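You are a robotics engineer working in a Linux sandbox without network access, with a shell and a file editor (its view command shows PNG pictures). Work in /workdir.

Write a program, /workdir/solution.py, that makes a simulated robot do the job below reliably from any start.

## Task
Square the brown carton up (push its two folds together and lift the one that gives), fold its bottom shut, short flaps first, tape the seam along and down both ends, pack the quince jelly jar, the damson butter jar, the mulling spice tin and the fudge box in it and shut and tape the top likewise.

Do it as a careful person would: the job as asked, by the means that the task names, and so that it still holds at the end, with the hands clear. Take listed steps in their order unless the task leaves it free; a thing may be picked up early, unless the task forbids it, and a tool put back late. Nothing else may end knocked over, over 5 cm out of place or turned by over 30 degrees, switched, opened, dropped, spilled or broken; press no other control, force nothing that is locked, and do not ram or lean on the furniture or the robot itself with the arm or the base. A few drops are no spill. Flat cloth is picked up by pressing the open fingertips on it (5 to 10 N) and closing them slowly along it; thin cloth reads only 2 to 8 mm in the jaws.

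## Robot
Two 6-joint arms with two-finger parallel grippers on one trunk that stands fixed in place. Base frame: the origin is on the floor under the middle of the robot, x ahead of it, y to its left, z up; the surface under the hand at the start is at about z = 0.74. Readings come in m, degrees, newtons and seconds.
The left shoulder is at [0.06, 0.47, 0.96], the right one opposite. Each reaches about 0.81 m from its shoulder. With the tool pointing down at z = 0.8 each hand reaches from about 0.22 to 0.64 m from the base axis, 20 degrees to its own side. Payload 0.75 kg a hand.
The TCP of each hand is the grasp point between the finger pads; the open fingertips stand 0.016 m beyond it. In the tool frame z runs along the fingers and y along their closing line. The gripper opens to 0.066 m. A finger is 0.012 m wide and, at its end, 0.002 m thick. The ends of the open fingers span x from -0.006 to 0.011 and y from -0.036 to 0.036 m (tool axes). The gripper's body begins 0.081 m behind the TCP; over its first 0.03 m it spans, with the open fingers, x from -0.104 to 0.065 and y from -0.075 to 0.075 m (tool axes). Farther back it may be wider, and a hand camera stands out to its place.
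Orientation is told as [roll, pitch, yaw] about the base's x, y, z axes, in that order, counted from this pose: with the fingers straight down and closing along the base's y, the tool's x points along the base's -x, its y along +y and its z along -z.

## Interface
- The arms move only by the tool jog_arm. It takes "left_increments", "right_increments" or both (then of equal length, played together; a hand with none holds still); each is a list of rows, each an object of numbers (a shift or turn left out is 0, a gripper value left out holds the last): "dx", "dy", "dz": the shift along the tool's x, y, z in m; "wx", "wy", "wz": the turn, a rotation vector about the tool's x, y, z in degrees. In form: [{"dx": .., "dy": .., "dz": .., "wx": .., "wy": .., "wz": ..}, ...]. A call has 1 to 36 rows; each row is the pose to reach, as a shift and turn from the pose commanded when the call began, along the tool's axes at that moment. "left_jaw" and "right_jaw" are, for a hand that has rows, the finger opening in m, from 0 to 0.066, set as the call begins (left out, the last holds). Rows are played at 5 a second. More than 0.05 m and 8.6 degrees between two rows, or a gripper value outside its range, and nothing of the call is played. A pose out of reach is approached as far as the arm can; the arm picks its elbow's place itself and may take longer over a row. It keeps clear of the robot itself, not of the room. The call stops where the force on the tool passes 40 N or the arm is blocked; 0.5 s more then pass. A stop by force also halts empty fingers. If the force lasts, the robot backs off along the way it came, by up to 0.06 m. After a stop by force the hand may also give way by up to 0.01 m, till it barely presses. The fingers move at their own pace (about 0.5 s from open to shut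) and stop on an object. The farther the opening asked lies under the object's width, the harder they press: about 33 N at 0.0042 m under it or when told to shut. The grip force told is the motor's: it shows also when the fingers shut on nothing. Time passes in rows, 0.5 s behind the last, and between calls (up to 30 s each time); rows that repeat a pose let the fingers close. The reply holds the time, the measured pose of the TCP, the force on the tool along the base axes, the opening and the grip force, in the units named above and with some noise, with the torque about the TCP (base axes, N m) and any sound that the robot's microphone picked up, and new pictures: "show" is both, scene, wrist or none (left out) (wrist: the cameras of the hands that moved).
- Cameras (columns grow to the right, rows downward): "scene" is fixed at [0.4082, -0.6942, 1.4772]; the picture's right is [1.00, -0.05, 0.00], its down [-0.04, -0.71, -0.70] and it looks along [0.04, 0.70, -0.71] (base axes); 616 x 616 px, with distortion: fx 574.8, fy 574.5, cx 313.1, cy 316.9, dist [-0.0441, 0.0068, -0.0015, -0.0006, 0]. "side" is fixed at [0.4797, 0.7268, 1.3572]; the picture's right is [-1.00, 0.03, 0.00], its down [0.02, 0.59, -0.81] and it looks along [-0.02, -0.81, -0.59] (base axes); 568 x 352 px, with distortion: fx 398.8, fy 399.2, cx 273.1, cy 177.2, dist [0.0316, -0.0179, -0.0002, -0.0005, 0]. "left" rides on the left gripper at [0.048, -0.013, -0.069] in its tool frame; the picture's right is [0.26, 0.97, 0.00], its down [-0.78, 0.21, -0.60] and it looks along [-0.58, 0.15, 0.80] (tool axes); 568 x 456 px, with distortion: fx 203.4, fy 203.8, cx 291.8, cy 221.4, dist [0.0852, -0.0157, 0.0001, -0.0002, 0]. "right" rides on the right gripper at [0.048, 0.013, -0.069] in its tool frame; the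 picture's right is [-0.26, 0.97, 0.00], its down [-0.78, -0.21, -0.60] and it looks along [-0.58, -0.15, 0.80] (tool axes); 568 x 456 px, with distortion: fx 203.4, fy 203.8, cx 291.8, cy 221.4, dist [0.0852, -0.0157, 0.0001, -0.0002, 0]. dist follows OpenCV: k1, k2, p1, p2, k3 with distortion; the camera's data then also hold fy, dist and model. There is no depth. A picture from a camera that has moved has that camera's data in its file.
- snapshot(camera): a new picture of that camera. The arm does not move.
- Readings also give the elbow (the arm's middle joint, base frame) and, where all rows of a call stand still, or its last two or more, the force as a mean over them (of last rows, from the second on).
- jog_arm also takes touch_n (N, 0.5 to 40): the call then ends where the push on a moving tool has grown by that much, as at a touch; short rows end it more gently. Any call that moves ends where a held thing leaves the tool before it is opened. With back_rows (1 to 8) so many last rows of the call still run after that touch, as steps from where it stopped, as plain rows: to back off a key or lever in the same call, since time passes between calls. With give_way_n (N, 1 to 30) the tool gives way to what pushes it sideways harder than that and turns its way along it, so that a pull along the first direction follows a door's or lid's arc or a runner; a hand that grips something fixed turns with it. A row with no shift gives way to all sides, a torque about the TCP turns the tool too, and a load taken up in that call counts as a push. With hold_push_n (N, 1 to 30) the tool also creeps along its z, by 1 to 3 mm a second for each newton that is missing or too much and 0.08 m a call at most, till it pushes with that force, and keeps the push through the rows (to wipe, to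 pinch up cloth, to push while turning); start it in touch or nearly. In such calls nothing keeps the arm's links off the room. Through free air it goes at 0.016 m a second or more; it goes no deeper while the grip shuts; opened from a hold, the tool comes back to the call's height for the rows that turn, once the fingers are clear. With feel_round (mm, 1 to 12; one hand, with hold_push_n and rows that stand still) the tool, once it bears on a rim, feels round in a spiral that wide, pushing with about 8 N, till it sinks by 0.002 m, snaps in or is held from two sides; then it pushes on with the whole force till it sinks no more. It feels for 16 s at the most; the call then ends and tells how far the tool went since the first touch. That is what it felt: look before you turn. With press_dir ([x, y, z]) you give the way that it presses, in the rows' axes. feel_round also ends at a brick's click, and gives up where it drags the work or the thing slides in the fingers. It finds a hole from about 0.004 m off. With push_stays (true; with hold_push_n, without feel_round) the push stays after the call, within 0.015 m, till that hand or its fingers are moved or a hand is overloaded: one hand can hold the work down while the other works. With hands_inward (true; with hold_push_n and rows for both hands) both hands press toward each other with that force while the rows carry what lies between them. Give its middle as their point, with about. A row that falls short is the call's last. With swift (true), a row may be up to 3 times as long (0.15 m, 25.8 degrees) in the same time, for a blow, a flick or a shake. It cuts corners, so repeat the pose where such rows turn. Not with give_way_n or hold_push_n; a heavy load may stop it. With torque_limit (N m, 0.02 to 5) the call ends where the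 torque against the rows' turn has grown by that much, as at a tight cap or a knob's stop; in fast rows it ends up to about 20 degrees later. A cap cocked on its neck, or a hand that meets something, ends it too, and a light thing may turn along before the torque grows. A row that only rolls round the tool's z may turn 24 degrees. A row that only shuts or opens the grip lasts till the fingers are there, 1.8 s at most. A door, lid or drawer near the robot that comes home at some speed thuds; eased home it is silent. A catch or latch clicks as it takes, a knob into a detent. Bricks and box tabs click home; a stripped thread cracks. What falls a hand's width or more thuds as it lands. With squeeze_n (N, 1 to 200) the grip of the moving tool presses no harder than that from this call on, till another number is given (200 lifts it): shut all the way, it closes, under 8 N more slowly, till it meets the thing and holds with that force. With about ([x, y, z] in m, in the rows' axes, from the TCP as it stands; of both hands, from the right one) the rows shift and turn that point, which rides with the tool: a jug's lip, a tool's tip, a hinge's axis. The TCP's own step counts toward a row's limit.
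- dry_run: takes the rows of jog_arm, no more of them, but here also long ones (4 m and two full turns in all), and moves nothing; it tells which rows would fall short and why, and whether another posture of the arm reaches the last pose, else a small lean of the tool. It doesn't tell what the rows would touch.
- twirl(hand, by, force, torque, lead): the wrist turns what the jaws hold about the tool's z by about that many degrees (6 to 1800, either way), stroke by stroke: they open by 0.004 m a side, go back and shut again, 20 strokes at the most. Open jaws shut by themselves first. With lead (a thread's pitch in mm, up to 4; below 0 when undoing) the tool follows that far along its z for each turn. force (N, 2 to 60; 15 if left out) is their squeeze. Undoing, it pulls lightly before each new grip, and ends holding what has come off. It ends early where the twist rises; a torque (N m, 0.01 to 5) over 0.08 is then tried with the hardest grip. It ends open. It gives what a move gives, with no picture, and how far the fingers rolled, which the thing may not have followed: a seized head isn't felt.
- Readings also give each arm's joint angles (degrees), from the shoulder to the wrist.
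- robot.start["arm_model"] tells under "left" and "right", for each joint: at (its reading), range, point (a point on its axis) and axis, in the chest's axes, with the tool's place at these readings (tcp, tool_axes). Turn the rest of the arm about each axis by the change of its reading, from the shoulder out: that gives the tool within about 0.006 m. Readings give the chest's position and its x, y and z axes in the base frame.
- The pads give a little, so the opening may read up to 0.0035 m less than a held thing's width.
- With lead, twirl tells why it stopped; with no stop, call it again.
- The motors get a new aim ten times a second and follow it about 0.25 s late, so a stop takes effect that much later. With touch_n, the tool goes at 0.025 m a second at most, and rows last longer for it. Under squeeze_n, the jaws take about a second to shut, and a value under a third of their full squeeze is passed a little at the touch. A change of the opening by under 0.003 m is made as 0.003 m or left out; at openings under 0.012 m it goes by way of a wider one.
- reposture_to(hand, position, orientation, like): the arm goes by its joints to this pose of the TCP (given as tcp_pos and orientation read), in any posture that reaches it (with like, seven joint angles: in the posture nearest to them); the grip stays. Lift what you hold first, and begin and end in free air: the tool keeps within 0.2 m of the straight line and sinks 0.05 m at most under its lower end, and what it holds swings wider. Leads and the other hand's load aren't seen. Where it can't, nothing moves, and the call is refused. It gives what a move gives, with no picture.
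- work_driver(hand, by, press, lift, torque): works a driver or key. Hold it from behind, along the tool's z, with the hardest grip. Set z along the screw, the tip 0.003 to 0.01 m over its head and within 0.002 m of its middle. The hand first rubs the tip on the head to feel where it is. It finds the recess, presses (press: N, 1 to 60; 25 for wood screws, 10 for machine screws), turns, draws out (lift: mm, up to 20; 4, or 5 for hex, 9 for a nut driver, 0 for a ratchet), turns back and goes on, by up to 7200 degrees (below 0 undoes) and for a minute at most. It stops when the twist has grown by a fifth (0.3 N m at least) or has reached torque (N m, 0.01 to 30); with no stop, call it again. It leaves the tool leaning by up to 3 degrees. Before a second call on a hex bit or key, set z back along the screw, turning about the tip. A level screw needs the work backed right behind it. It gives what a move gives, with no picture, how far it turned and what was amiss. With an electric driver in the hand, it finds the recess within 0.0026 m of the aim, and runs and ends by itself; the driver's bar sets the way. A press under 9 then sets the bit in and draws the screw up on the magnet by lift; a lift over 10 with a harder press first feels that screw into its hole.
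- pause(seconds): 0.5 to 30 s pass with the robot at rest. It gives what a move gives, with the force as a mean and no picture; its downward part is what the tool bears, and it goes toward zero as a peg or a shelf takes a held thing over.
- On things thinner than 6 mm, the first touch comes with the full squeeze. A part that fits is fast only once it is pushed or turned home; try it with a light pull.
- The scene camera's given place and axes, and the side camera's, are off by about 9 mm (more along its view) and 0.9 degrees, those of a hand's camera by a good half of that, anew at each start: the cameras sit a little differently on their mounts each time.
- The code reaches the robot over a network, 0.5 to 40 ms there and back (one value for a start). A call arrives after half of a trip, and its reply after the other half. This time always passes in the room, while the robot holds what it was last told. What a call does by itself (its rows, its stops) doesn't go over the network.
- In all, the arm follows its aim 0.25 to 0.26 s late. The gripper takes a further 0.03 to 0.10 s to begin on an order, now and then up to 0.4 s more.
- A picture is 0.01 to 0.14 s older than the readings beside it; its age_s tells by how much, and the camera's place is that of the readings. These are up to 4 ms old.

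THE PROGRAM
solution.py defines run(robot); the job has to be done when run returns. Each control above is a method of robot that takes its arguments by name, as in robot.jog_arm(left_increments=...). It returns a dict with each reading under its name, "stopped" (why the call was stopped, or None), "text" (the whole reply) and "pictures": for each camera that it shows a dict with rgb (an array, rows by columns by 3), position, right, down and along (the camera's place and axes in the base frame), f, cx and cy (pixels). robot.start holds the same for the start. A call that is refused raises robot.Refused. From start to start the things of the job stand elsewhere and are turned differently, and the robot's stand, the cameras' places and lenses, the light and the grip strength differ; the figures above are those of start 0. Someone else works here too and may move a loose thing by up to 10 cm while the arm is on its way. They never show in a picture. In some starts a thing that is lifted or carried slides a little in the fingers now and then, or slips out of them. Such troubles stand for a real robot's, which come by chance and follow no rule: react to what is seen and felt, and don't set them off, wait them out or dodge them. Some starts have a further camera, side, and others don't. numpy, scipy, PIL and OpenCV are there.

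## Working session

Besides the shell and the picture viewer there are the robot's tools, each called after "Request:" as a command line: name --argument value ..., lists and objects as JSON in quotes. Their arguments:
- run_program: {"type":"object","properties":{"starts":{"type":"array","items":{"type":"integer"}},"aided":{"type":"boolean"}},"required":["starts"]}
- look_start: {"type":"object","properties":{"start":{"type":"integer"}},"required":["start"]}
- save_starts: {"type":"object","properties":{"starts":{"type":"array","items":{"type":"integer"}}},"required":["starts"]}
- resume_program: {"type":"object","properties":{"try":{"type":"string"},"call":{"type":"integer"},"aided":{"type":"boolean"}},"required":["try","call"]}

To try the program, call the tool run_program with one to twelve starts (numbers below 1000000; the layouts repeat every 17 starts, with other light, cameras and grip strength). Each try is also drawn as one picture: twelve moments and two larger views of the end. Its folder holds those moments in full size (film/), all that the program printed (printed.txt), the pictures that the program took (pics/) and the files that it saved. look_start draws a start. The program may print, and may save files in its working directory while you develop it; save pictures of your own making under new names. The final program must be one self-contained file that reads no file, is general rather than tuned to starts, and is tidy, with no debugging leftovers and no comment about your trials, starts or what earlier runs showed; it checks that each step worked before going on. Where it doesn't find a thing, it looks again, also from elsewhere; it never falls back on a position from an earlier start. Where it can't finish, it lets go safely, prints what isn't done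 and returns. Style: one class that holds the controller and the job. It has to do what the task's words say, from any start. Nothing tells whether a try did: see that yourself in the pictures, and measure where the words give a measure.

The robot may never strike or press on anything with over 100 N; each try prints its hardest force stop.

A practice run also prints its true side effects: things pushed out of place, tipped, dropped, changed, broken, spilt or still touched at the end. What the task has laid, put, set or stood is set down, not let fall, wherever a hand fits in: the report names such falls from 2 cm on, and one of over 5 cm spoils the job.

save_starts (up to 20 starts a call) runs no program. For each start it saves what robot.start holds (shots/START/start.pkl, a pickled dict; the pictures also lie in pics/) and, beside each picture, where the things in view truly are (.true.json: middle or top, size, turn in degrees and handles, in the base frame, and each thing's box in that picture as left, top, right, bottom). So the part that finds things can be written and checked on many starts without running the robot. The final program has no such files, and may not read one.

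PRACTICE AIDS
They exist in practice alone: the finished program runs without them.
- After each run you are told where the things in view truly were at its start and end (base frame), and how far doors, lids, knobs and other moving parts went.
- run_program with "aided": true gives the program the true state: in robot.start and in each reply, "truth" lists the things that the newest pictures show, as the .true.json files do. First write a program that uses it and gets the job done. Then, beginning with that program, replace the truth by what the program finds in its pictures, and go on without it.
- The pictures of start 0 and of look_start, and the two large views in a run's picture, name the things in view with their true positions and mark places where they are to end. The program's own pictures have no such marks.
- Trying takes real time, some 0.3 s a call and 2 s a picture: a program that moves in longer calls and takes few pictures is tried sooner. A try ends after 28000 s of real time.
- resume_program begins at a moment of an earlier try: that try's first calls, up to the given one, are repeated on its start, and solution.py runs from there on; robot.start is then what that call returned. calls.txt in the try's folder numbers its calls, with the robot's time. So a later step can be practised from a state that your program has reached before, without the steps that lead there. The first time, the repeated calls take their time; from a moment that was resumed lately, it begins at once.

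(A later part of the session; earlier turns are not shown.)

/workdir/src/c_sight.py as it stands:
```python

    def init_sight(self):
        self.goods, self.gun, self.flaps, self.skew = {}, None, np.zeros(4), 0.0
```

```bash
cd /workdir/src; ls -la; cat build.sh; wc -l *.py; cat d_job.py
```

```text
total 112
drwxr-xr-x 2 agent agent  4096 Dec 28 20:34 .
drwxr-xr-x 9 agent agent  4096 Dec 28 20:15 ..
-rw-r--r-- 1 agent agent  5512 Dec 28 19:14 a_math.py
-rw-r--r-- 1 agent agent  8999 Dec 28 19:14 b_motion.py
-rw-r--r-- 1 agent agent   231 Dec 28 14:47 build.sh
-rw-r--r-- 1 agent agent   108 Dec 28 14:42 c_sight.py
-rw-r--r-- 1 agent agent 30868 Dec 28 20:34 d_job.py
-rw-r--r-- 1 agent agent  6751 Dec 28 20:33 fake2.py
-rw-r--r-- 1 agent agent   384 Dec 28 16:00 guns.json
-rw-r--r-- 1 agent agent   829 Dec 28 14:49 t1.py
-rw-r--r-- 1 agent agent   899 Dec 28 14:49 t2.py
-rw-r--r-- 1 agent agent 10100 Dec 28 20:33 w_dev.py
-rw-r--r-- 1 agent agent  1516 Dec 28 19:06 x_flip.py
-rw-r--r-- 1 agent agent  2192 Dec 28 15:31 x_pop.py
-rw-r--r-- 1 agent agent   856 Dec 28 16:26 x_sh.py
#!/bin/bash
cd /workdir/src; cat a_math.py b_motion.py c_sight.py d_job.py ${W:-w_dev.py} > /workdir/solution.py
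[ -n "$LAST" ] && sed -i "s/^LAST = .*/LAST = $LAST/" /workdir/solution.py
python3 -m py_compile /workdir/solution.py
  134 a_math.py
  171 b_motion.py
    3 c_sight.py
  556 d_job.py
  115 fake2.py
   14 t1.py
   11 t2.py
  199 w_dev.py
   26 x_flip.py
   36 x_pop.py
   19 x_sh.py
 1284 total

    # ---------------------------------------------------------------- places on the carton

    def flat(self, along, across, height):
        """A point by the lying carton: along its tube and to the left of the panel that lies on the table."""
        return vec(*self.centre, 0) + rot_z(self.turn) @ vec(along, across, height)

    def at(self, a, b, h):
        return vec(*self.centre, self.rim) + rot_z(self.turn) @ vec(a, b, h)

    def on_flap(self, side, angle, radius, along=0.0):
        """A point on the outside of a flap that is folded in by the angle."""
        hinge, drop = (0.108, 0.004) if side in (FAR, NEAR) else (0.0735, 0.0)
        return self.at(*rot_z(90 * side) @ vec(hinge - radius * sin(angle) + 0.002 * cos(angle), along,
                                               radius * cos(angle) + 0.002 * sin(angle) - drop))

    def lookout(self, hand):
        """A pose clear of the work from which the hand's camera sees the standing carton."""
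        side = 1 if hand == 'left' else -1
        axes = aim(-55 * side, 42)
        return vec(*self.centre, self.rim) - 0.27 * axes[:, 2], axes

    # ---------------------------------------------------------------- the job

    def retry(self, action, *hands, tries=3):
        """Runs an action; after trouble the hands let go and rise, and it begins again."""
        for _ in range(tries - 1):
            try:
                return action()
            except RuntimeError as trouble:
                print('again, as', trouble)
                for hand in hands:
                    self.release(hand, OPEN, squeeze_n=200)
                self.move(**{hand: raised(self.pose(hand), 0.08) for hand in hands})
        return action()

    def survey(self):
        self.move(left=(vec(0.34, 0.14, 1.04), aim(0, 14)), right=(vec(0.34, -0.4, 1.04), aim(0, 14)), swing=True)
        for hand in HANDS:
            self.repose(hand, self.goal[hand])
        self.find_flat_carton()
        self.move(left=(self.flat(-0.04, 0.3, 1.02), aim(0, 20)), right=(self.flat(-0.02, -0.38, 1.02), aim(0, 20)))
        self.find_goods()
        self.find_gun()
        ahead = self.centre[0]
        self.bottom_place = vec(max(0.36, ahead - 0.085), -0.108), -22
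        self.turning_x = max(0.335, ahead - 0.1)
        self.packing_place = vec(self.turning_x + 0.01, 0.47 - np.sqrt(0.595 ** 2 - (self.turning_x - 0.05) ** 2))
        self.top_place = vec(max(0.385, ahead - 0.08), -0.13), -33

    def room_to_goods(self):
        return min((place - self.centre) @ rot_z(self.turn)[:2, 1] for place, _ in self.goods.values()) - 0.113

    def centre_carton(self):
        """Drags the flat carton to where both hands have room beside it."""
        least = 0.14 + 0.263 - (self.centre - self.gun[0][:2]) @ rot_z(self.turn)[:2, 1]
        most = self.room_to_goods() - 0.2
        way = vec(np.clip(0.42 - self.centre[0], -0.05, 0.025),
                  np.clip(-0.14 - self.centre[1], least, most) if least < most else (least + most) / 2, 0)
        if np.linalg.norm(way) < 0.015:
            return
        point, axes = self.flat(0, -0.075, TABLE + 0.012), aim(self.turn + 90, 15)
        self.move(right=(point + vec(0, 0, 0.08), axes), right_jaw=OPEN, swing=True)
        self.move(right=(point + vec(0, 0, 0.014), axes))
        self.feel({'right': vec(0, 0, -0.004)}, 10)
        self.move(right=[raised(self.goal['right'], -0.003),
                         (self.goal['right'][0] + way * (1.1 + 0.008 / np.linalg.norm(way)) - vec(0, 0, 0.003), axes)], step=0.01)
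        self.move(right=(self.goal['right'][0] + vec(0, -0.1, 0.2), axes))
        self.see_lying_carton()

    def square_up(self):
        self.centre_carton()
        for heights in ((0.0015, 0.001), (0.0003, 0.002), (0.003, 0.0), (0.001, -0.001), (0.002, 0.003)):
            if self.push_folds(*heights):
                self.raise_walls()
            self.move(left=raised(self.goal['left'], 0.1), right=raised(self.goal['right'], 0.1))
            self.move(left=(self.flat(-0.06, 0.15, 1.04), aim(self.turn - 60, 30)), swing=True,
                      right=(self.flat(-0.1, -0.22, 1.04), aim(self.turn + 50, 30)))
            self.see_lying_carton()
            if self.opening > 40:
                return
        raise RuntimeError('the carton does not open')

    def push_folds(self, left_height, right_height):
        """Pokes both folds at the height of their creases and lifts the right one; tells whether it gave."""
        _, inward, up = rot_z(self.turn).T
        left_axes, right_axes = aim(self.turn - 85, 35, -90), aim(self.turn + 90, 29)

        def beside(height):
            return {'left': (self.flat(-0.025, 0.126, TABLE + height), left_axes),
                    'right': (self.flat(-0.025, -0.131 - 2 * HALF_WIDE * cos(self.opening), TABLE + height + 0.005), right_axes)}

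        self.move(**beside(0.08), left_jaw=0.0, right_jaw=0.0, swing=True)
        self.see_lying_carton(close=True)
        self.move(**beside(0.016))
        if not self.feel({hand: -0.004 * up for hand in HANDS}, 14):
            raise RuntimeError('the table is not where it was seen')
        left, right = (self.pose(hand)[0] for hand in HANDS)
        right = right + right_height * up + max(0, 2 * HALF_WIDE * sin(self.opening) - 0.01) * up
        self.move(left=(left + left_height * up, left_axes), right=(right, right_axes))
        self.move(left=(left + left_height * up - 0.018 * inward, left_axes), right=(right + 0.012 * inward, right_axes), step=0.01)
        for _ in range(12):
            self.move(right=(self.goal['right'][0] + 0.006 * inward, right_axes))
            press = -self.lag('right') @ inward
            slid = (self.pose('right')[0] - right) @ inward > 0.03 + press
            if slid or press > (0.022 if self.opening < 8 else 0.005) or np.linalg.norm(self.reading['right_wrist_force']) > 30:
                break
        if slid:
            self.move(right=(self.goal['right'][0] - 0.03 * inward, right_axes))
            return False
        if self.opening >= 8:
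            return True
        start, span = self.goal['right'][0], np.linalg.norm(self.pose('left')[0] - self.pose('right')[0])
        arc = [(start + 0.35 * (sin(angle) * up + (1 - cos(angle)) * inward), right_axes) for angle in sweep(0, 12, 1)]
        self.move(right=arc)
        if np.linalg.norm(self.pose('left')[0] - self.pose('right')[0]) < span - 0.007:
            return True
        self.move(right=arc[::-2] + [(start - 0.04 * inward, right_axes)])
        self.move(left=(left + 0.005 * up, left_axes))
        return False

    def raise_walls(self):
        """Swings the right fold over the left hand's fingertips, bending the creases past square."""
        turn, (_, inward, up) = self.turn, rot_z(self.turn).T
        stop, fold = self.goal['left'][0], self.pose('right')[0] - 0.006 * self.pose('right')[1][:, 0]
        start = np.degrees(np.arcsin((fold[2] - self.pose('left')[0][2]) / (2 * HALF_WIDE)))
        hinge = fold + 0.152 * (cos(start) * inward - sin(start) * up)
        away = np.clip(0.225 - self.room_to_goods(), 0, 0.06)

        def shift(angle):
            return -away * np.clip((angle - 70) / 12, 0, 1) * inward

        def right_pose(angle):
            axes = aim(turn + 90, np.interp(angle, (30, 70), (29, 22)))
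            radius = np.interp(angle, (30, 50, 90), (0.144, 0.147, 0.147))
            return hinge + shift(angle) + radius * (sin(angle) * up - cos(angle) * inward) + 0.006 * axes[:, 0], axes

        def left_pose(angle):
            height = np.interp(angle, (30, 70, 86, 102), (0, 0.003, 0.01, 0.028))
            out = np.interp(angle, (30, 60, 86, 102, 126), (0, 0.004, 0.004, 0.013, 0.026))
            return (stop + shift(angle) + height * up + out * inward,
                    aim(turn - 85, np.interp(angle, (78, 102), (35, 62)), np.interp(angle, (70, 86), (-90, 0))))

        for angles in (sweep(start, 70, 4)[1:], sweep(70, 86, 1.05)[1:], sweep(86, 116, 3.5)[1:]):
            self.move(right=[right_pose(angle) for angle in angles], left=[left_pose(angle) for angle in angles])
        for angle in (122, 127, 131, 135, 139):
            self.move(right=right_pose(angle), left=left_pose(angle))
            if self.lag('right') @ inward < -0.007:
                break
        angles = sweep(angle - 10, 60)
        back = [(right_pose(angle)[0] + shift(90) - shift(angle), right_pose(90)[1]) for angle in angles]
        self.move(right=back + [(back[-1][0] - 0.04 * inward, back[-1][1])], left=[left_pose(max(angle, 110)) for angle in angles])

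    def stand_up(self):
        """Pinches the upper wall, stands the tube bottom up and shears it square."""
        def roof(along, tilt, height=0.0):
            return (self.flat(along, -2 * HALF_WIDE * cos(self.opening) + 0.01,
                              TABLE + 0.005 + 2 * HALF_WIDE * sin(self.opening) + height), aim(self.turn, tilt, -90))

        self.move(right=roof(-0.15, 50, 0.1), right_jaw=OPEN, swing=True)
        self.see_lying_carton(close=True)
        self.move(right=roof(-0.145, 56, 0.012))
        self.move(right=[roof(-0.1, 60, 0.012), roof(-0.06, 70, 0.012), roof(-0.033, 85, 0.008)], step=0.016)
        self.take('right', 'carton', 0.001, 0.008)
        self.move(right=raised(self.goal['right'], 0.98 - self.goal['right'][0][2]))
        pitched = self.turn + 90
        self.centre, self.turn = self.bottom_place
        self.rim = RIM_UPSIDE_DOWN

        def hanging(azimuth, height):
            return self.at(0, 0, height) + rot_z(azimuth) @ vec(0, -HALF_WIDE, 0), aim(azimuth, 0)

        self.move(right=[(vec(0.45, -0.17, 0.99), aim(pitched, 0)), hanging(pitched + 25, 0.05), hanging(180 + self.turn, 0.028)],
                  left=[(self.at(-0.2, 0.14, 0.15), aim(self.turn - 15, 35)), (self.at(-0.22, -0.01, 0.13), aim(self.turn, 50))],
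                  swing=True)
        self.move(right=hanging(180 + self.turn, -0.003), step=0.006, squeeze_n=6)
        self.feel({'right': vec(0, 0, -0.005)}, 10)
        self.move(right=raised(self.pose('right'), -0.004), squeeze_n=200)
        self.see_standing_carton()
        axes = aim(self.turn, 50)
        self.centre = self.at(HALF_WIDE * sin(self.skew), 0, 0)[:2]
        self.move(left=[(self.at(-0.2, -0.035, 0.07), axes), (self.at(-0.19, -0.035, 0.015), axes),
                        (self.at(-0.15, -0.035, 0.015), axes)], left_jaw=0.0)
        self.move(left=(self.at(-0.092, -0.035, 0.015), axes), step=0.012)
        self.move(left=(self.at(-0.135, -0.035, 0.015), axes), step=0.006)
        self.move(left=[(self.at(-0.16, -0.035, 0.015), axes), (self.at(-0.19, -0.02, 0.08), axes)], left_jaw=0.04)
        self.release('right', 0.05)
        axes = aim(180 + self.turn, 0)
        self.move(right=[(self.at(0, 0.07, 0.04), lean(self.turn + 90, 8, axes)),
                         (self.at(0, 0.06, 0.1), lean(self.turn + 90, 18, axes)),
                         (self.at(0.02, 0, 0.14), lean(self.turn + 90, 15, aim(self.turn + 130, 0)))])

    def shut_flaps(self):
        self.see_standing_carton()
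        self.fold_short_flaps()
        self.twist_left_flap()
        self.fold_right_flap()
        self.hold_seam()

    def fold_short_flaps(self):
        """Folds both at once, so that the carton stays put, and leaves the right hand's open fingers on them."""
        right_axes, left_axes = aim(self.turn, 0, -90), aim(self.turn, 50)

        def far(angle):
            point = self.on_flap(FAR, angle, np.interp(angle, (50, 103), (0.06, FLAP)), -0.018)
            return point - rot_z(self.turn) @ vec(0.035, 0, 0), right_axes

        def near(angle):
            return self.on_flap(NEAR, angle, 0.045, 0.004), left_axes

        self.move(right=(self.at(0.088, -0.018, 0.11), lean(self.turn + 90, 5, right_axes)), right_jaw=OPEN,
                  left=(self.at(-0.16, 0, 0.08), left_axes), left_jaw=0.04, swing=True)
        self.move(right=far(-15), left=near(-20))
        angles = sweep(-5, 103)
        self.move(right=[far(angle) for angle in angles] + [(self.at(-0.002, -0.018, -0.028), right_axes)],
                  left=[near(angle) for angle in angles])
        self.move(left=(self.at(-0.17, 0, 0.06), left_axes))

    def pinch(self, angle, back=0.0, height=0.0):
        """The left hand's pose on the near end of the left flap."""
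        return (self.on_flap(LEFT, angle, 0.054, 0.086 + back) + vec(0, 0, height),
                from_rotvec(rot_z(self.turn)[:, 0] * angle) @ aim(self.turn, 80))

    def twist_left_flap(self):
        """Turns it by a pinch, which does not push the carton away, till it keeps the short flaps down."""
        start = self.flaps[LEFT]
        self.move(left=self.pinch(start, 0.085, 0.01), left_jaw=0.05, swing=True)
        self.see_standing_carton(close=True)
        start = self.flaps[LEFT]
        self.move(left=[self.pinch(start, 0.06), self.pinch(start)])
        self.take('left', 'left flap', 0.001, 0.008)
        self.move(left=[self.pinch(angle, 0, -0.005) for angle in sweep(start, 72, 6)])

    def fold_right_flap(self):
        """Pushes it over against the left hand's pinch, and then holds it near the far end."""
        axes = aim(self.turn + 90, 55)

        def push(angle):
            if angle < -30:
                return self.at(-0.04, -np.interp(angle, (-60, -30), (0.17, 0.105)), np.interp(angle, (-60, -30), (0.0, 0.03))), axes
            return self.on_flap(RIGHT, angle, np.interp(angle, (-30, 30, 90), (0.05, 0.056, 0.046)), -0.04), axes

        start = max(self.flaps[RIGHT] - 30, -60)
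        self.move(right=(self.at(0.0, -0.035, 0.11), lean(self.turn + 90, 15, aim(self.turn, 0, -90))))
        self.move(right=[(self.at(-0.02, -0.15, 0.11), aim(self.turn + 90, 35)),
                         (push(start)[0] + rot_z(self.turn) @ vec(0, -0.02, 0), axes)])
< truncated lines 280-317 >
... TOOL_DOWN @ rot_z(180)
        return self.at(*(vec(a, b, h) - offset)) + gun @ (GUN_GRIP - GUN_ROLLER) + TCP_TO_TIP * axes[:, 2], axes

    def suit_gun_to_wrist(self):
        """The wrist has a dead sector; there the jaws turn the gun by a few degrees as they shut."""
        middle, yaw = self.gun
        grip = middle + rot_z(yaw) @ GUN_GRIP
        toward = np.degrees(np.arctan2(grip[1] - SHOULDER['right'][1], grip[0] - SHOULDER['right'][0]))
        if abs(yaw - toward) < 10:
            yaw = toward + (10 if yaw - toward > -3 else -10)
        self.gun = grip - rot_z(yaw) @ GUN_GRIP, yaw

    def take_gun(self):
        self.suit_gun_to_wrist()
        self.move(right=self.gun_grip(0, 0.16), right_jaw=OPEN, swing=True)
        self.find_gun()
        self.suit_gun_to_wrist()
        self.move(right=self.gun_grip(0, 0.07), swing=True)
        self.move(right=[self.gun_grip(0, 0.04), self.gun_grip(0)], step=0.018)
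        self.take('right', 'tape gun', 0.015, 0.035, hold=4, squeeze_n=10)
        self.move(right=[self.gun_grip(droop) for droop in sweep(4, GUN_DROOP, 4)])
        self.grip('right', 0.0, squeeze_n=200)
        self.gun_lifted = True
        self.move(right=self.gun_grip(GUN_DROOP, 0.07))
        self.gun_error = vec(0, -0.005, -0.01), 0.0, 0.0

    def put_gun_back(self):
        self.move(right=self.gun_grip(GUN_DROOP, 0.09), swing=True)
        self.gun_lifted = False
        self.move(right=[self.gun_grip(GUN_DROOP, 0.02)] + [self.gun_grip(droop) for droop in sweep(GUN_DROOP, 0, 5)],
                  step=0.02)
        self.release('right', OPEN)
        self.move(right=self.gun_grip(0, 0.18))
        self.find_gun()

    def fetch_gun(self):
        self.retry(self.take_gun, 'right')
        self.move(right=[self.gun_pose(0.13, 0.06, 14, -0.14), self.gun_pose(0.143, 0.045, 14)], swing=True)
        for _ in range(2):
            self.see_roller(0.143, 0.045, 14)
            self.move(right=self.gun_pose(0.143, 0.045, 14))

    def lay_tape(self):
        """One stroke up the far wall, along the seam and down the near wall, where the blade cuts it."""
        gun = self.gun_pose
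        self.move(right=gun(0.143, -0.055, 14), step=0.02)
        self.move(right=gun(0.097, -0.055, 14), step=0.01)
        self.move(right=[gun(0.097, -0.005, 12), gun(0.1, 0.012, 10), gun(0.095, 0.014, 10), gun(0.085, 0, 10),
                         gun(0.05, -0.004, 10)], step=0.008)
        self.see_roller(0.05, 0.015, 10, pressed=True)
        axes = aim(self.turn - 70, 55)
        self.move(left=(self.at(-0.04, 0, 0.05), aim(self.turn, 50)))
        self.move(left=[(self.at(-0.08, 0.07, 0.06), aim(self.turn - 30, 30)), (self.at(0, 0.06, 0.04), axes)], swing=True)
        self.move(left=[(self.at(0, 0.052, 0.004), axes), (self.at(-0.003, 0.063, -0.028), axes)], left_jaw=0.04, step=0.018)
        self.move(right=gun(-0.02, -0.008, 10), step=0.012)
        self.move(right=gun(-0.1, -0.008, 12), step=0.012)
        press = self.lag('right')[2]
        for a in np.arange(-0.112, -0.16, -0.008):
            self.move(right=gun(a, -0.008, 14))
            if self.lag('right')[2] < press - 0.005:
                break
        self.move(right=[gun(-0.122, -0.009, 30), gun(-0.106, -0.008, 48), gun(-0.101, -0.012, 66), gun(-0.101, -0.06, 68)],
                  step=0.006)
        self.move(right=gun(-0.103, -0.06, 52))
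        self.move(right=gun(-0.112, -0.06, 42))
        self.move(right=gun(-0.16, -0.04, 35), step=0.012)
        self.move(right=[gun(-0.16, 0.07, 35), gun(-0.02, 0.08, 15, -0.17)],
                  left=[raised(self.goal['left'], 0.09), self.lookout('left')])
        self.see_tape()

    # ---------------------------------------------------------------- turning over and packing

    def clamp(self, hand, gap, h, pitch, spin, roll=0.0):
        """The pose of a hand at a long wall, `gap` off it, rolled about the line between the hands."""
        side = 1 if hand == 'left' else -1
        axes = from_rotvec(rot_z(self.turn)[:, 1] * roll) @ aim(self.turn - 90 * side, 90 - pitch, spin)
        return self.at(0, side * (0.0785 + gap), h), axes

    def both(self, poses_of):
        return {hand: poses_of(hand) for hand in HANDS}

    def squeeze(self, lag):
        """Steps the hands toward each other till they are held off by the lag; gives their goals' gap to the walls."""
        across = rot_z(self.turn)[:, 1]
        for _ in range(10):
            self.move(left=(self.goal['left'][0] - 0.004 * across, self.goal['left'][1]),
                      right=(self.goal['right'][0] + 0.004 * across, self.goal['right'][1]))
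            held_off = (self.lag('left') - self.lag('right')) @ across
            if held_off > lag or (held_off > lag / 2 and -across @ self.reading['right_wrist_force'] > 11):
                return (self.goal['left'][0] - self.goal['right'][0]) @ across / 2 - 0.0785
        raise RuntimeError('the carton is not between the hands')

    def carry(self, place, turn, poses_of, parts):
        """Moves the carton between the hands to a place; poses_of(hand, part of the way) tells how they hold it."""
        centre, start, poses = self.centre, self.turn, {hand: [] for hand in HANDS}
        for part in np.linspace(0, 1, parts + 1)[1:]:
            self.centre, self.turn = centre + (place - centre) * part, start + (turn - start) * part
            for hand in HANDS:
                poses[hand].append(poses_of(hand, part))
        self.move(**poses)

    def turn_over(self):
        self.move(right=self.lookout('right'), swing=True)
        self.see_standing_carton()
        self.slide_to_lane()
        self.roll_over()
        self.move(left=(self.at(0, 0.25, 0.16), aim(-90, 35)), swing=True)

    def slide_to_lane(self):
        """Slides the carton to where level hands keep clear of the goods and the gun, and turns it straight."""
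        self.move(**self.both(lambda hand: self.clamp(hand, 0.05, 0.04, 45, 180)), left_jaw=OPEN, right_jaw=OPEN, swing=True)
        self.see_standing_carton(close=True)
        self.move(**self.both(lambda hand: [self.clamp(hand, gap, -0.045, 40, 180) for gap in (0.03, 0.008)]))
        gap = self.squeeze(0.006)
        least, most = self.gun[0][1] + 0.33, self.nearest_goods() - 0.34
        lane = np.clip(self.centre[1], least, most) if least < most else (least + most) / 2
        self.carry(self.centre, 0, lambda hand, part: self.clamp(hand, gap, -0.045, 40, 180), 5)
        lane = max(lane, 0.22 - np.sqrt(0.585 ** 2 - (self.centre[0] - SHOULDER['left'][0]) ** 2))
        self.carry(vec(self.centre[0], lane), 0, lambda hand, part: self.clamp(hand, gap, -0.045, 40 - 15 * part ** 2, 180), 8)
        self.move(**self.both(lambda hand: self.clamp(hand, 0.014, -0.045, 25, 180)))

    def roll_over(self):
        """Only the pads grip card, so the hands lie almost level while they clamp the carton and roll it."""
        def pose(hand, h, pitch, roll=0.0):
            return self.clamp(hand, gap, h, pitch, 180, 6 - roll)

        self.see_standing_carton(close=True)
        gap, h = 0.007, -0.055
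        self.move(**self.both(lambda hand: pose(hand, h, 10)), left_jaw=0.04, right_jaw=0.04)
        gap = self.squeeze(0.016)
        top, low = 0.94 - self.rim, TABLE + 0.003 - h - self.rim
        self.carry(vec(self.turning_x, self.centre[1]), 0,
                   lambda hand, part: pose(hand, h + (top - h) * part ** 0.6, 10 - 5 * part), 8)
        for k in range(4):
            self.carry(self.centre, 0, lambda hand, part: pose(hand, top, 5 - 10 * (k + part) / 4, 45 * (k + part)), 8)
        self.carry(self.centre, 0, lambda hand, part: pose(hand, top + (low - top) * part, -5 - 9 * part, 180), 12)
        self.rim, gap = RIM_UPRIGHT, 0.004
        self.move(**self.both(lambda hand: pose(hand, -0.035, -25, 180)), step=0.008)
        self.move(**self.both(lambda hand: [self.clamp(hand, 0.035, -0.02, 40, 0), self.clamp(hand, 0.08, 0.1, 50, 0)]),
                  left_jaw=OPEN, right_jaw=OPEN)
        self.see_standing_carton(close=True)

    def handle(self, angle, radius=0.036):
        """The right hand's pose on the middle of the right flap, which is folded in by the angle."""
        return self.on_flap(RIGHT, angle, radius), aim(self.turn + 90, -angle, HANDLE_SPIN)

    def take_handle(self):
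        self.move(right=self.handle(self.flaps[RIGHT], 0.135), right_jaw=0.05, swing=True)
        self.see_standing_carton(close=True)
        self.move(right=[self.handle(self.flaps[RIGHT], radius) for radius in (0.1, 0.036)], step=0.02)
        self.take('right', 'right flap', 0.001, 0.008)

    def drag(self, place, turn, angle):
        """Slides the carton to a place by its right flap, which ends folded in by the angle."""
        first, last = np.r_[self.centre, self.turn, self.flaps[RIGHT]], np.r_[place, turn, angle]
        if np.all(np.abs(last - first) < (0.008, 0.008, 4, 15)):
            return
        poses = []
        for state in np.linspace(first, last, 9)[1:]:
            self.centre, self.turn, self.flaps[RIGHT] = state[:2], state[2], state[3]
            poses.append(self.handle(state[3]))
        self.move(right=poses, step=0.014)

    def spread_flaps(self):
        """Bends both long flaps outward to make room for the left hand; the right hand keeps hold of its flap."""
        def inside(angle, height=0.0):
            axes = lean(self.turn - 90, np.interp(angle, (0, 60), (24, 4)), aim(self.turn, 0))
            return self.on_flap(LEFT, -angle, 0.052) + vec(0, 0, height) + 0.033 * axes[:, 1], axes

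        self.take_handle()
        self.drag(vec(self.packing_place[0], np.clip(self.nearest_goods() - 0.25, -0.135, self.packing_place[1])), 0, -65)
        self.move(left=inside(-15, 0.06), left_jaw=OPEN, swing=True)
        self.see_standing_carton(close=True)
        self.move(left=[inside(-15, 0.06), inside(-15)] + [inside(angle) for angle in sweep(0, 112, 8)])
        self.move(left=[inside(80), inside(50, 0.02), inside(40, 0.09)])

    def nearest_goods(self):
        return min(place[1] for place, _ in self.goods.values())

    def grasp_pose(self, name, azimuth, tilt, height=0.0):
        return vec(*self.goods[name][0], BOARD + GOODS[name][1] - GRIP_DEPTH[name] + height), aim(azimuth, tilt)

    def pick(self, name, tilt):
        azimuth = self.choose_azimuth(name, tilt)
        self.drag(vec(self.packing_place[0], min(self.packing_place[1], self.goods[name][0][1] - 0.25)), 0, -65)
        self.move(left=self.grasp_pose(name, azimuth, tilt, 0.13), left_jaw=OPEN, swing=True)
        self.find_goods()
        self.move(left=self.grasp_pose(name, azimuth, tilt, 0.06))
        self.find_goods()
        self.move(left=[self.grasp_pose(name, azimuth, tilt, 0.04), self.grasp_pose(name, azimuth, tilt)], step=0.015)
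        self.take('left', name, 0.036, 0.06, hold=4, squeeze_n=10 if name == 'fudge box' else 200)
        self.move(left=self.grasp_pose(name, azimuth, tilt, 0.2 - GOODS[name][1]))

    def choose_azimuth(self, name, tilt):
        place, yaw = self.goods[name]
        toward = np.degrees(np.arctan2(*(place - SHOULDER['left'][:2])[::-1]))
        others = [other[0] - place for key, other in self.goods.items() if key != name]
        if name == 'fudge box':
            options = [yaw - 90, yaw + 90]
        elif others:
            nearest = min(others, key=np.linalg.norm)
            options = np.degrees(np.arctan2(nearest[1], nearest[0])) + np.arange(45, 360, 90)
        else:
            options = [toward]
        return min(options, key=lambda azimuth: abs((azimuth - toward + 180) % 360 - 180))

    def place(self, name, a, b, azimuth, tilt, tip=0.0):
        def pose(a, b, lift):
            axes = lean(self.turn, tip * np.clip((0.14 - lift) / 0.05, 0, 1), aim(self.turn + azimuth, tilt))
            height = FLOOR - self.rim + GOODS[name][1] - GRIP_DEPTH[name] + 0.026 * sin(tip) + lift
            return self.at(a, b, height), lean(self.turn - 90, np.interp(lift, (0.02, 0.1), (0, 10)), axes)

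        self.drag(self.packing_place, 0, -65)
        self.move(left=pose(0, 0.14, 0.165), swing=True)
        self.see_standing_carton()
        self.move(left=[pose(a * 0.3, 0.06, 0.145), pose(a * 0.6, b * 0.4 + 0.01, 0.105), pose(a, b, 0.05)], step=0.02)
        self.move(left=pose(a, b, 0.004), step=0.012)
        self.release('left', 0.063)
        self.move(left=[pose(a, b, 0.05), pose(a * 0.6, b * 0.4 + 0.01, 0.105), pose(a * 0.3, 0.06, 0.145), pose(0, 0.14, 0.165)])
        self.see_standing_carton()
        del self.goods[name]

    def pack_fudge(self):
        self.pick('fudge box', 11)
        self.place('fudge box', 0.055, -0.018, -90, 11, 22)

    def pack_tin(self):
        self.pick('spice tin', 15)
        self.place('spice tin', -0.005, -0.035, -90, 15)

    def pack_quince(self):
        self.pick('quince jar', 3)
        self.place('quince jar', -0.005, 0.032, -90, 3)

    def pack_damson(self):
        self.pick('damson jar', 10)
        self.place('damson jar', -0.066, 0.0, -180, 10)

    def slide_to_top_place(self):
        """Sets both long flaps upright again and drags the carton to where its top can be taped."""
        axes = aim(self.turn - 90, 62)

        def push(angle):
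            return self.on_flap(LEFT, angle, 0.062), axes

        start = self.flaps[LEFT]
        self.move(left=(self.at(0, 0.2, 0.1), axes), left_jaw=OPEN, swing=True)
        self.move(left=[(self.at(0, 0.185, 0.012), axes)] + [push(angle) for angle in sweep(start - 10, 45)])
        self.move(left=[push(10), (self.at(0, 0.15, 0.12), axes)])
        self.move(left=(self.at(-0.05, 0.25, 0.2), aim(-60, 35)), swing=True)
        self.drag(self.centre + vec(0, -0.04), 0, -10)
        self.drag(*self.top_place, 0)
        self.move(right=[self.handle(angle) for angle in (15, 28, 10)])
        self.release('right', 0.04)
        self.move(right=self.handle(0, 0.14))

    def finish(self):
        self.move(right=self.lookout('right'), swing=True)
        self.see_tape()

    def steps(self):
        taping = [('fetch the tape gun', self.fetch_gun), ('lay the tape', self.lay_tape), ('put the gun back', self.put_gun_back)]
        return [('find the things', self.survey), ('square the carton up', self.square_up),
                ('stand it bottom up', self.stand_up), ('fold the bottom shut', self.shut_flaps), *taping,
                ('turn it over', self.turn_over),
                ('spread the top flaps', self.spread_flaps), ('pack the fudge box', self.pack_fudge),
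                ('pack the tin', self.pack_tin), ('pack the quince jar', self.pack_quince),
                ('pack the damson jar', self.pack_damson), ('slide the carton', self.slide_to_top_place),
                ('fold the top shut', self.shut_flaps), *taping, ('finish', self.finish)]


HANDLE_SPIN = -90
GRIP_DEPTH = {'fudge box': 0.014, 'spice tin': 0.014, 'quince jar': 0.018, 'damson jar': 0.018}
```

```bash
cd /workdir/src; cat a_math.py b_motion.py c_sight.py
```

```text
"""Erects a flat carton, tapes its bottom, packs four goods in it and tapes its top.

A pose is a pair (point between the fingertips, tool axes). The standing carton's own
coordinates are a along the seam, b to the left of it and h up from the rim.
"""
import cv2
import numpy as np
from scipy.spatial.transform import Rotation

HANDS = ('left', 'right')
TABLE = 0.74

# Arms
SHOULDER = {'left': np.array([0.06, 0.47, 0.96]), 'right': np.array([0.06, -0.47, 0.96])}
JOINT_SIGN = {'left': np.array([-1, 1, 1, -1, 1, -1]), 'right': np.ones(6)}
JOINT_RANGE = np.array([[-175, 175], [-104, 70], [2, 178], [-175, 175], [-105, 126], [-175, 175]])
UPPER_ARM, ELBOW_OFFSET, FOREARM, WRIST_TO_TIP, TCP_TO_TIP = 0.3, 0.05955, 0.3, 0.2157, 0.016
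TOOL_DOWN = np.diag([-1.0, 1.0, -1.0])
OPEN = 0.066

# Carton, between the middles of its walls
HALF_LONG, HALF_WIDE, WALL, FLAP = 0.1118, 0.0767, 0.101, 0.076
RIM_UPSIDE_DOWN, RIM_UPRIGHT, FLOOR = TABLE + 0.176, TABLE + 0.105, TABLE + 0.008
FAR, LEFT, NEAR, RIGHT = range(4)

# Goods: width in the jaws and height
GOODS = {'fudge box': (0.052, 0.036), 'spice tin': (0.052, 0.05),
         'quince jar': (0.054, 0.072), 'damson jar': (0.054, 0.072)}
BOARD = TABLE + 0.008

# Tape gun: u runs from the handle to the head, v across it, w up as it lies
GUN_MIDDLE_HEIGHT = TABLE + 0.029
GUN_GRIP = np.array([-0.05, -0.0165, -0.006])
GUN_ROLLER = np.array([0.1415, -0.05, 0.0])
GUN_DROOP = 48
GUN_WEIGHT_CENTRE = np.array([0.06, -0.02, 0.04])


def vec(*values):
    return np.array(values, float)


def cos(angle):
    return np.cos(np.radians(angle))


def sin(angle):
    return np.sin(np.radians(angle))


def rot_x(angle):
    return np.array([[1, 0, 0], [0, cos(angle), -sin(angle)], [0, sin(angle), cos(angle)]])


def rot_y(angle):
    return np.array([[cos(angle), 0, sin(angle)], [0, 1, 0], [-sin(angle), 0, cos(angle)]])


def rot_z(angle):
    return np.array([[cos(angle), -sin(angle), 0], [sin(angle), cos(angle), 0], [0, 0, 1]])


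def from_rotvec(turn):
    return Rotation.from_rotvec(turn, degrees=True).as_matrix()


def to_rotvec(axes):
    return Rotation.from_matrix(axes).as_rotvec(degrees=True)


def aim(azimuth, tilt, spin=0):
    """Tool axes with the fingers tilted from straight down toward an azimuth, spun about themselves."""
    return rot_z(azimuth) @ rot_y(180 - tilt) @ rot_z(spin)


def lean(azimuth, tilt, axes):
    """The tool axes with the fingertips swung toward an azimuth."""
    return rot_z(azimuth) @ rot_y(-tilt) @ rot_z(-azimuth) @ axes


def raised(pose, height):
    return pose[0] + vec(0, 0, height), pose[1]


def sweep(first, last, step=10):
    return np.linspace(first, last, int(np.ceil(abs(last - first) / step)) + 1)


def arm_chain(hand, joints):
    """The elbow, the wrist, the fingertip pose and the six joint axes."""
    q = joints * JOINT_SIGN[hand]
    waist = rot_z(q[0])
    elbow = SHOULDER[hand] + waist @ rot_y(q[1]) @ vec(ELBOW_OFFSET, 0, UPPER_ARM)
    forearm = waist @ rot_y(q[1] + q[2])
    wrist = elbow + FOREARM * forearm[:, 2]
    rolled = forearm @ rot_z(q[3])
    tool = rolled @ rot_y(q[4]) @ rot_z(q[5])
    axes = np.array([vec(0, 0, 1), waist[:, 1], waist[:, 1], forearm[:, 2], rolled[:, 1], tool[:, 2]])
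    return elbow, wrist, (wrist + WRIST_TO_TIP * tool[:, 2], tool), axes * JOINT_SIGN[hand][:, None]


def forward(hand, joints):
    return arm_chain(hand, joints)[2]


def inverse(hand, pose, near=None):
    """Joint angles for a pose, nearest to `near` or else with the wrist bent down; None out of reach."""
    wrist = pose[0] - WRIST_TO_TIP * pose[1][:, 2] - SHOULDER[hand]
    out, reach = np.hypot(wrist[0], wrist[1]), np.linalg.norm(wrist)
    upper, offset = np.hypot(ELBOW_OFFSET, UPPER_ARM), np.arctan2(ELBOW_OFFSET, UPPER_ARM)
    if not 0.05 < reach < upper + FOREARM:
        return None
    lift = np.arccos((upper ** 2 + reach ** 2 - FOREARM ** 2) / (2 * upper * reach))
    bend = np.arccos((upper ** 2 + FOREARM ** 2 - reach ** 2) / (2 * upper * FOREARM))
    arm = np.degrees([np.arctan2(wrist[1], wrist[0]), np.arctan2(out, wrist[2]) - lift - offset,
                      np.pi - bend + offset])
    m = (rot_z(arm[0]) @ rot_y(arm[1] + arm[2])).T @ pose[1]
    options = [np.r_[arm, np.degrees([np.arctan2(s * m[1, 2], s * m[0, 2]), s * np.arccos(np.clip(m[2, 2], -1, 1)),
                                      np.arctan2(s * m[2, 1], -s * m[2, 0])])] * JOINT_SIGN[hand] for s in (1, -1)]
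    joints = options[0] if near is None else min(options, key=lambda q: np.abs(q - near).sum())
    return joints if np.all((joints > JOINT_RANGE[:, 0]) & (joints < JOINT_RANGE[:, 1])) else None


def friction_lag(hand, joints, sense, with_gun):
    """How far each joint trails its command after turning in the given sense (-1 to 1)."""
    elbow, wrist, (point, tool), axes = arm_chain(hand, joints)
    levers = point + tool @ GUN_WEIGHT_CENTRE - np.array([SHOULDER[hand], SHOULDER[hand], elbow, wrist, wrist, wrist])
    sag = np.sum(axes * np.cross(levers, vec(0, 0, -9.81)), axis=1) * vec(0, 0.15 - 0.1 * sense[1], 0.04, 0.65, 0.35, 1.0)
    elbow, wrist = elbow - SHOULDER[hand], wrist - SHOULDER[hand]
    outward = vec(wrist[0], wrist[1], 0) / np.hypot(wrist[0], wrist[1])
    load = 9.81 * (0.775 * elbow + 1.275 * wrist + 0.063 * tool[:, 2]) @ outward
    rising = vec(-0.12, -0.55 + 0.12 * load, 0, -0.2, -0.22, -0.2)
    falling = vec(0.12, 0.4 + 0.25 * load, 0.8, 0.2, 0.22, 0.2)
    return (rising + falling) / 2 + (rising - falling) / 2 * sense + with_gun * sag


class CartonPacker:
    """The controller of both arms, the eyes and the job."""

    def __init__(self, robot):
        self.robot = robot
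        self.reading = robot.start
        self.joints = {hand: self.read_joints(hand) for hand in HANDS}
        self.goal = {hand: self.pose(hand) for hand in HANDS}
        self.sent = dict(self.goal)
        self.sense = {hand: np.zeros(6) for hand in HANDS}
        self.held = {hand: None for hand in HANDS}
        self.gun_lifted = False
        self.sounds = []
        self.init_sight()

    # ---------------------------------------------------------------- moving

    def call(self, control, **arguments):
        reply = getattr(self.robot, control)(**arguments)
        self.reading = {**self.reading, 'stopped': None, **reply}
        for line in reply.get('text', '').splitlines():
            if line.startswith('heard:'):
                self.sounds += [sound.strip() for sound in line[6:].split(',')]
        return reply

    def read_pose(self, hand):
        axes = Rotation.from_euler('xyz', self.reading[hand + '_orientation'], degrees=True).as_matrix() @ TOOL_DOWN
        return np.array(self.reading[hand + '_tcp_pos']) + TCP_TO_TIP * axes[:, 2], axes

    def read_joints(self, hand):
        return np.delete(np.array(self.reading[hand + '_joint angles'], float), 2)

    def pose(self, hand):
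        return self.read_pose(hand)

    def lag(self, hand):
        """How far the fingertips are held off their goal."""
        return self.pose(hand)[0] - self.goal[hand][0]

    def width(self, hand):
        return self.reading[hand + '_grip_width']

    def reach(self, hand, pose, near):
        joints = inverse(hand, pose, near)
        if joints is None:
            raise RuntimeError(f'a place is out of the {hand} arm\'s reach')
        return joints

    def straight_path(self, hand, poses, step):
        path, (point, axes) = [], self.goal[hand]
        for end_point, end_axes in poses:
            turn = to_rotvec(axes.T @ end_axes)
            count = max(1, int(np.ceil(max(np.linalg.norm(end_point - point) / step, np.linalg.norm(turn) / 6.2))))
            path += [(point + (end_point - point) * part, axes @ from_rotvec(turn * part))
                     for part in np.arange(1, count + 1) / count]
            point, axes = end_point, end_axes
        return path

    def swinging_path(self, hand, poses, step):
        """Straight lines for the fingertips on which the tool turns evenly by the joints, for long ways."""
        path, point, joints, parts = [], self.goal[hand][0], self.joints[hand], np.linspace(0, 1, 31)
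        for pose in poses:
            change, shift = self.reach(hand, pose, None) - joints, pose[0] - point
            samples = [forward(hand, joints + change * part)[1] for part in parts]
            rows = np.cumsum([0] + [max(np.linalg.norm(shift) / 30 / step, np.abs(change).max() / 30 / 12,
                                        np.linalg.norm(to_rotvec(a.T @ b)) / 6.5) for a, b in zip(samples, samples[1:])])
            count = max(1, int(np.ceil(rows[-1])))
            path += [(point + shift * part, forward(hand, joints + change * part)[1])
                     for part in np.interp(np.arange(1, count + 1) / count * rows[-1], rows, parts)]
            point, joints = pose[0], joints + change
        return path

    def commands(self, hand, path):
        """For each pose of a path: the pose to send, the joint angles and their sense of turning."""
        joints, sense, result = self.joints[hand], self.sense[hand], []
        for pose in path:
            following = self.reach(hand, pose, joints)
            sense = np.clip(sense + (following - joints) / 0.25, -1, 1)
            joints = following
            result.append((forward(hand, joints - friction_lag(hand, joints, sense, self.gun_lifted and hand == 'right')), joints, sense))
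        return result

    def row(self, hand, pose):
        point, axes = self.sent[hand]
        shift = axes.T @ (pose[0] - point - TCP_TO_TIP * (pose[1][:, 2] - axes[:, 2]))
        return dict(zip(('dx', 'dy', 'dz', 'wx', 'wy', 'wz'), map(float, [*shift, *to_rotvec(axes.T @ pose[1])])))

    def plan(self, targets, step, hold, swing):
        """Paths of equal length for the hands and their commands, in rows that are short enough."""
        draw = self.swinging_path if swing else self.straight_path
        paths = {hand: draw(hand, poses if isinstance(poses, list) else [poses], step) for hand, poses in targets.items()}
        count = max(map(len, paths.values())) + hold
        paths = {hand: path + path[-1:] * (count - len(path)) for hand, path in paths.items()}
        planned = {hand: self.commands(hand, path) for hand, path in paths.items()}
        longest = max(np.linalg.norm(np.diff([self.sent[hand][0]] + [command[0][0] for command in commands], axis=0), axis=1).max()
                      for hand, commands in planned.items())
        return self.plan(targets, 0.75 * step, hold, swing) if longest > 0.046 and step > 0.008 else (paths, planned, count)

    def move(self, step=0.028, hold=0, swing=False, left=None, right=None, **orders):
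        """Takes the hands through a pose or a list of poses."""
        targets = {hand: poses for hand, poses in zip(HANDS, (left, right)) if poses is not None}
        paths, planned, count = self.plan(targets, step, hold, swing)
        done = 0
        while done < count:
            rows = {hand + '_increments': [self.row(hand, command[0]) for command in commands[done:done + 36]]
                    for hand, commands in planned.items()}
            stop = self.call('jog_arm', **rows, **orders).get('stopped')
            if stop:
                self.after_stop(stop, [hand for hand in HANDS if hand not in paths])
                done = min(done + int(stop.split('row ')[1].split()[0]), count - 1)
                return self.move(step, **{hand: path[done:] for hand, path in paths.items()})
            done = min(done + 36, count)
            for hand, path in paths.items():
                self.sent[hand], self.joints[hand], self.sense[hand] = planned[hand][done - 1]
                self.goal[hand] = path[done - 1]

    def after_stop(self, stop, idle):
        """A stop slackens both arms: an idle one presses again. Only letting go of a flap is no trouble."""
        goals = dict(self.goal)
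        for hand in HANDS:
            self.sent[hand], self.goal[hand] = self.read_pose(hand), self.pose(hand)
            self.joints[hand] = self.read_joints(hand)
        culprit = 'left' if 'left hand' in stop else 'right'
        for hand in idle:
            if hand != culprit:
                self.move(**{hand: goals[hand]})
        if 'held thing left' not in stop:
            raise RuntimeError(f'the {culprit} arm was blocked')
        if self.held[culprit]:
            name, self.held[culprit], self.gun_lifted = self.held[culprit], None, False
            raise RuntimeError(f'the {name} slipped out of the fingers')

    def repose(self, hand, pose):
        """Goes to a pose from any posture, which also tells exactly what the arm is commanded."""
        self.joints[hand] = self.reach(hand, pose, None)
        point, axes = self.sent[hand] = self.commands(hand, [pose])[0][0]
        self.goal[hand] = pose
        self.call('reposture_to', hand=hand, position=(point - TCP_TO_TIP * axes[:, 2]).tolist(),
                  orientation=Rotation.from_matrix(axes @ TOOL_DOWN).as_euler('xyz', degrees=True).tolist(),
                  like=np.insert(self.joints[hand], 2, 0).tolist())

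    def grip(self, hand, opening, hold=2, **options):
        self.move(hold=hold, **{hand: self.goal[hand], hand + '_jaw': opening}, **options)

    def take(self, hand, name, least, most, **options):
        """Shuts the jaws and checks that something of the right width is in them."""
        self.grip(hand, 0.0, **options)
        if not least < self.width(hand) < most:
            raise RuntimeError(f'the {name} is not in the jaws')
        self.held[hand] = name

    def release(self, hand, opening, **options):
        self.held[hand] = None
        self.grip(hand, opening, **options)

    def feel(self, steps, tries):
        """Steps each hand by its given shift until it no longer follows."""
        ways = {hand: shift / np.linalg.norm(shift) for hand, shift in steps.items()}
        history = {hand: [] for hand in steps}
        for _ in range(tries):
            for hand, way in list(ways.items()):
                history[hand].append((-self.lag(hand) @ way, -way @ self.reading[hand + '_wrist_force']))
                lag, force = history[hand][-1] - np.min(history[hand][-4:], axis=0)
                if lag > 0.006 or (lag > 0.0025 and force > 9 and history[hand][-1][1] > 14):
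                    del ways[hand]
            if not ways:
                return True
            self.move(**{hand: (self.goal[hand][0] + steps[hand], self.goal[hand][1]) for hand in ways})
        return False

    def init_sight(self):
        self.goods, self.gun, self.flaps, self.skew = {}, None, np.zeros(4), 0.0
```

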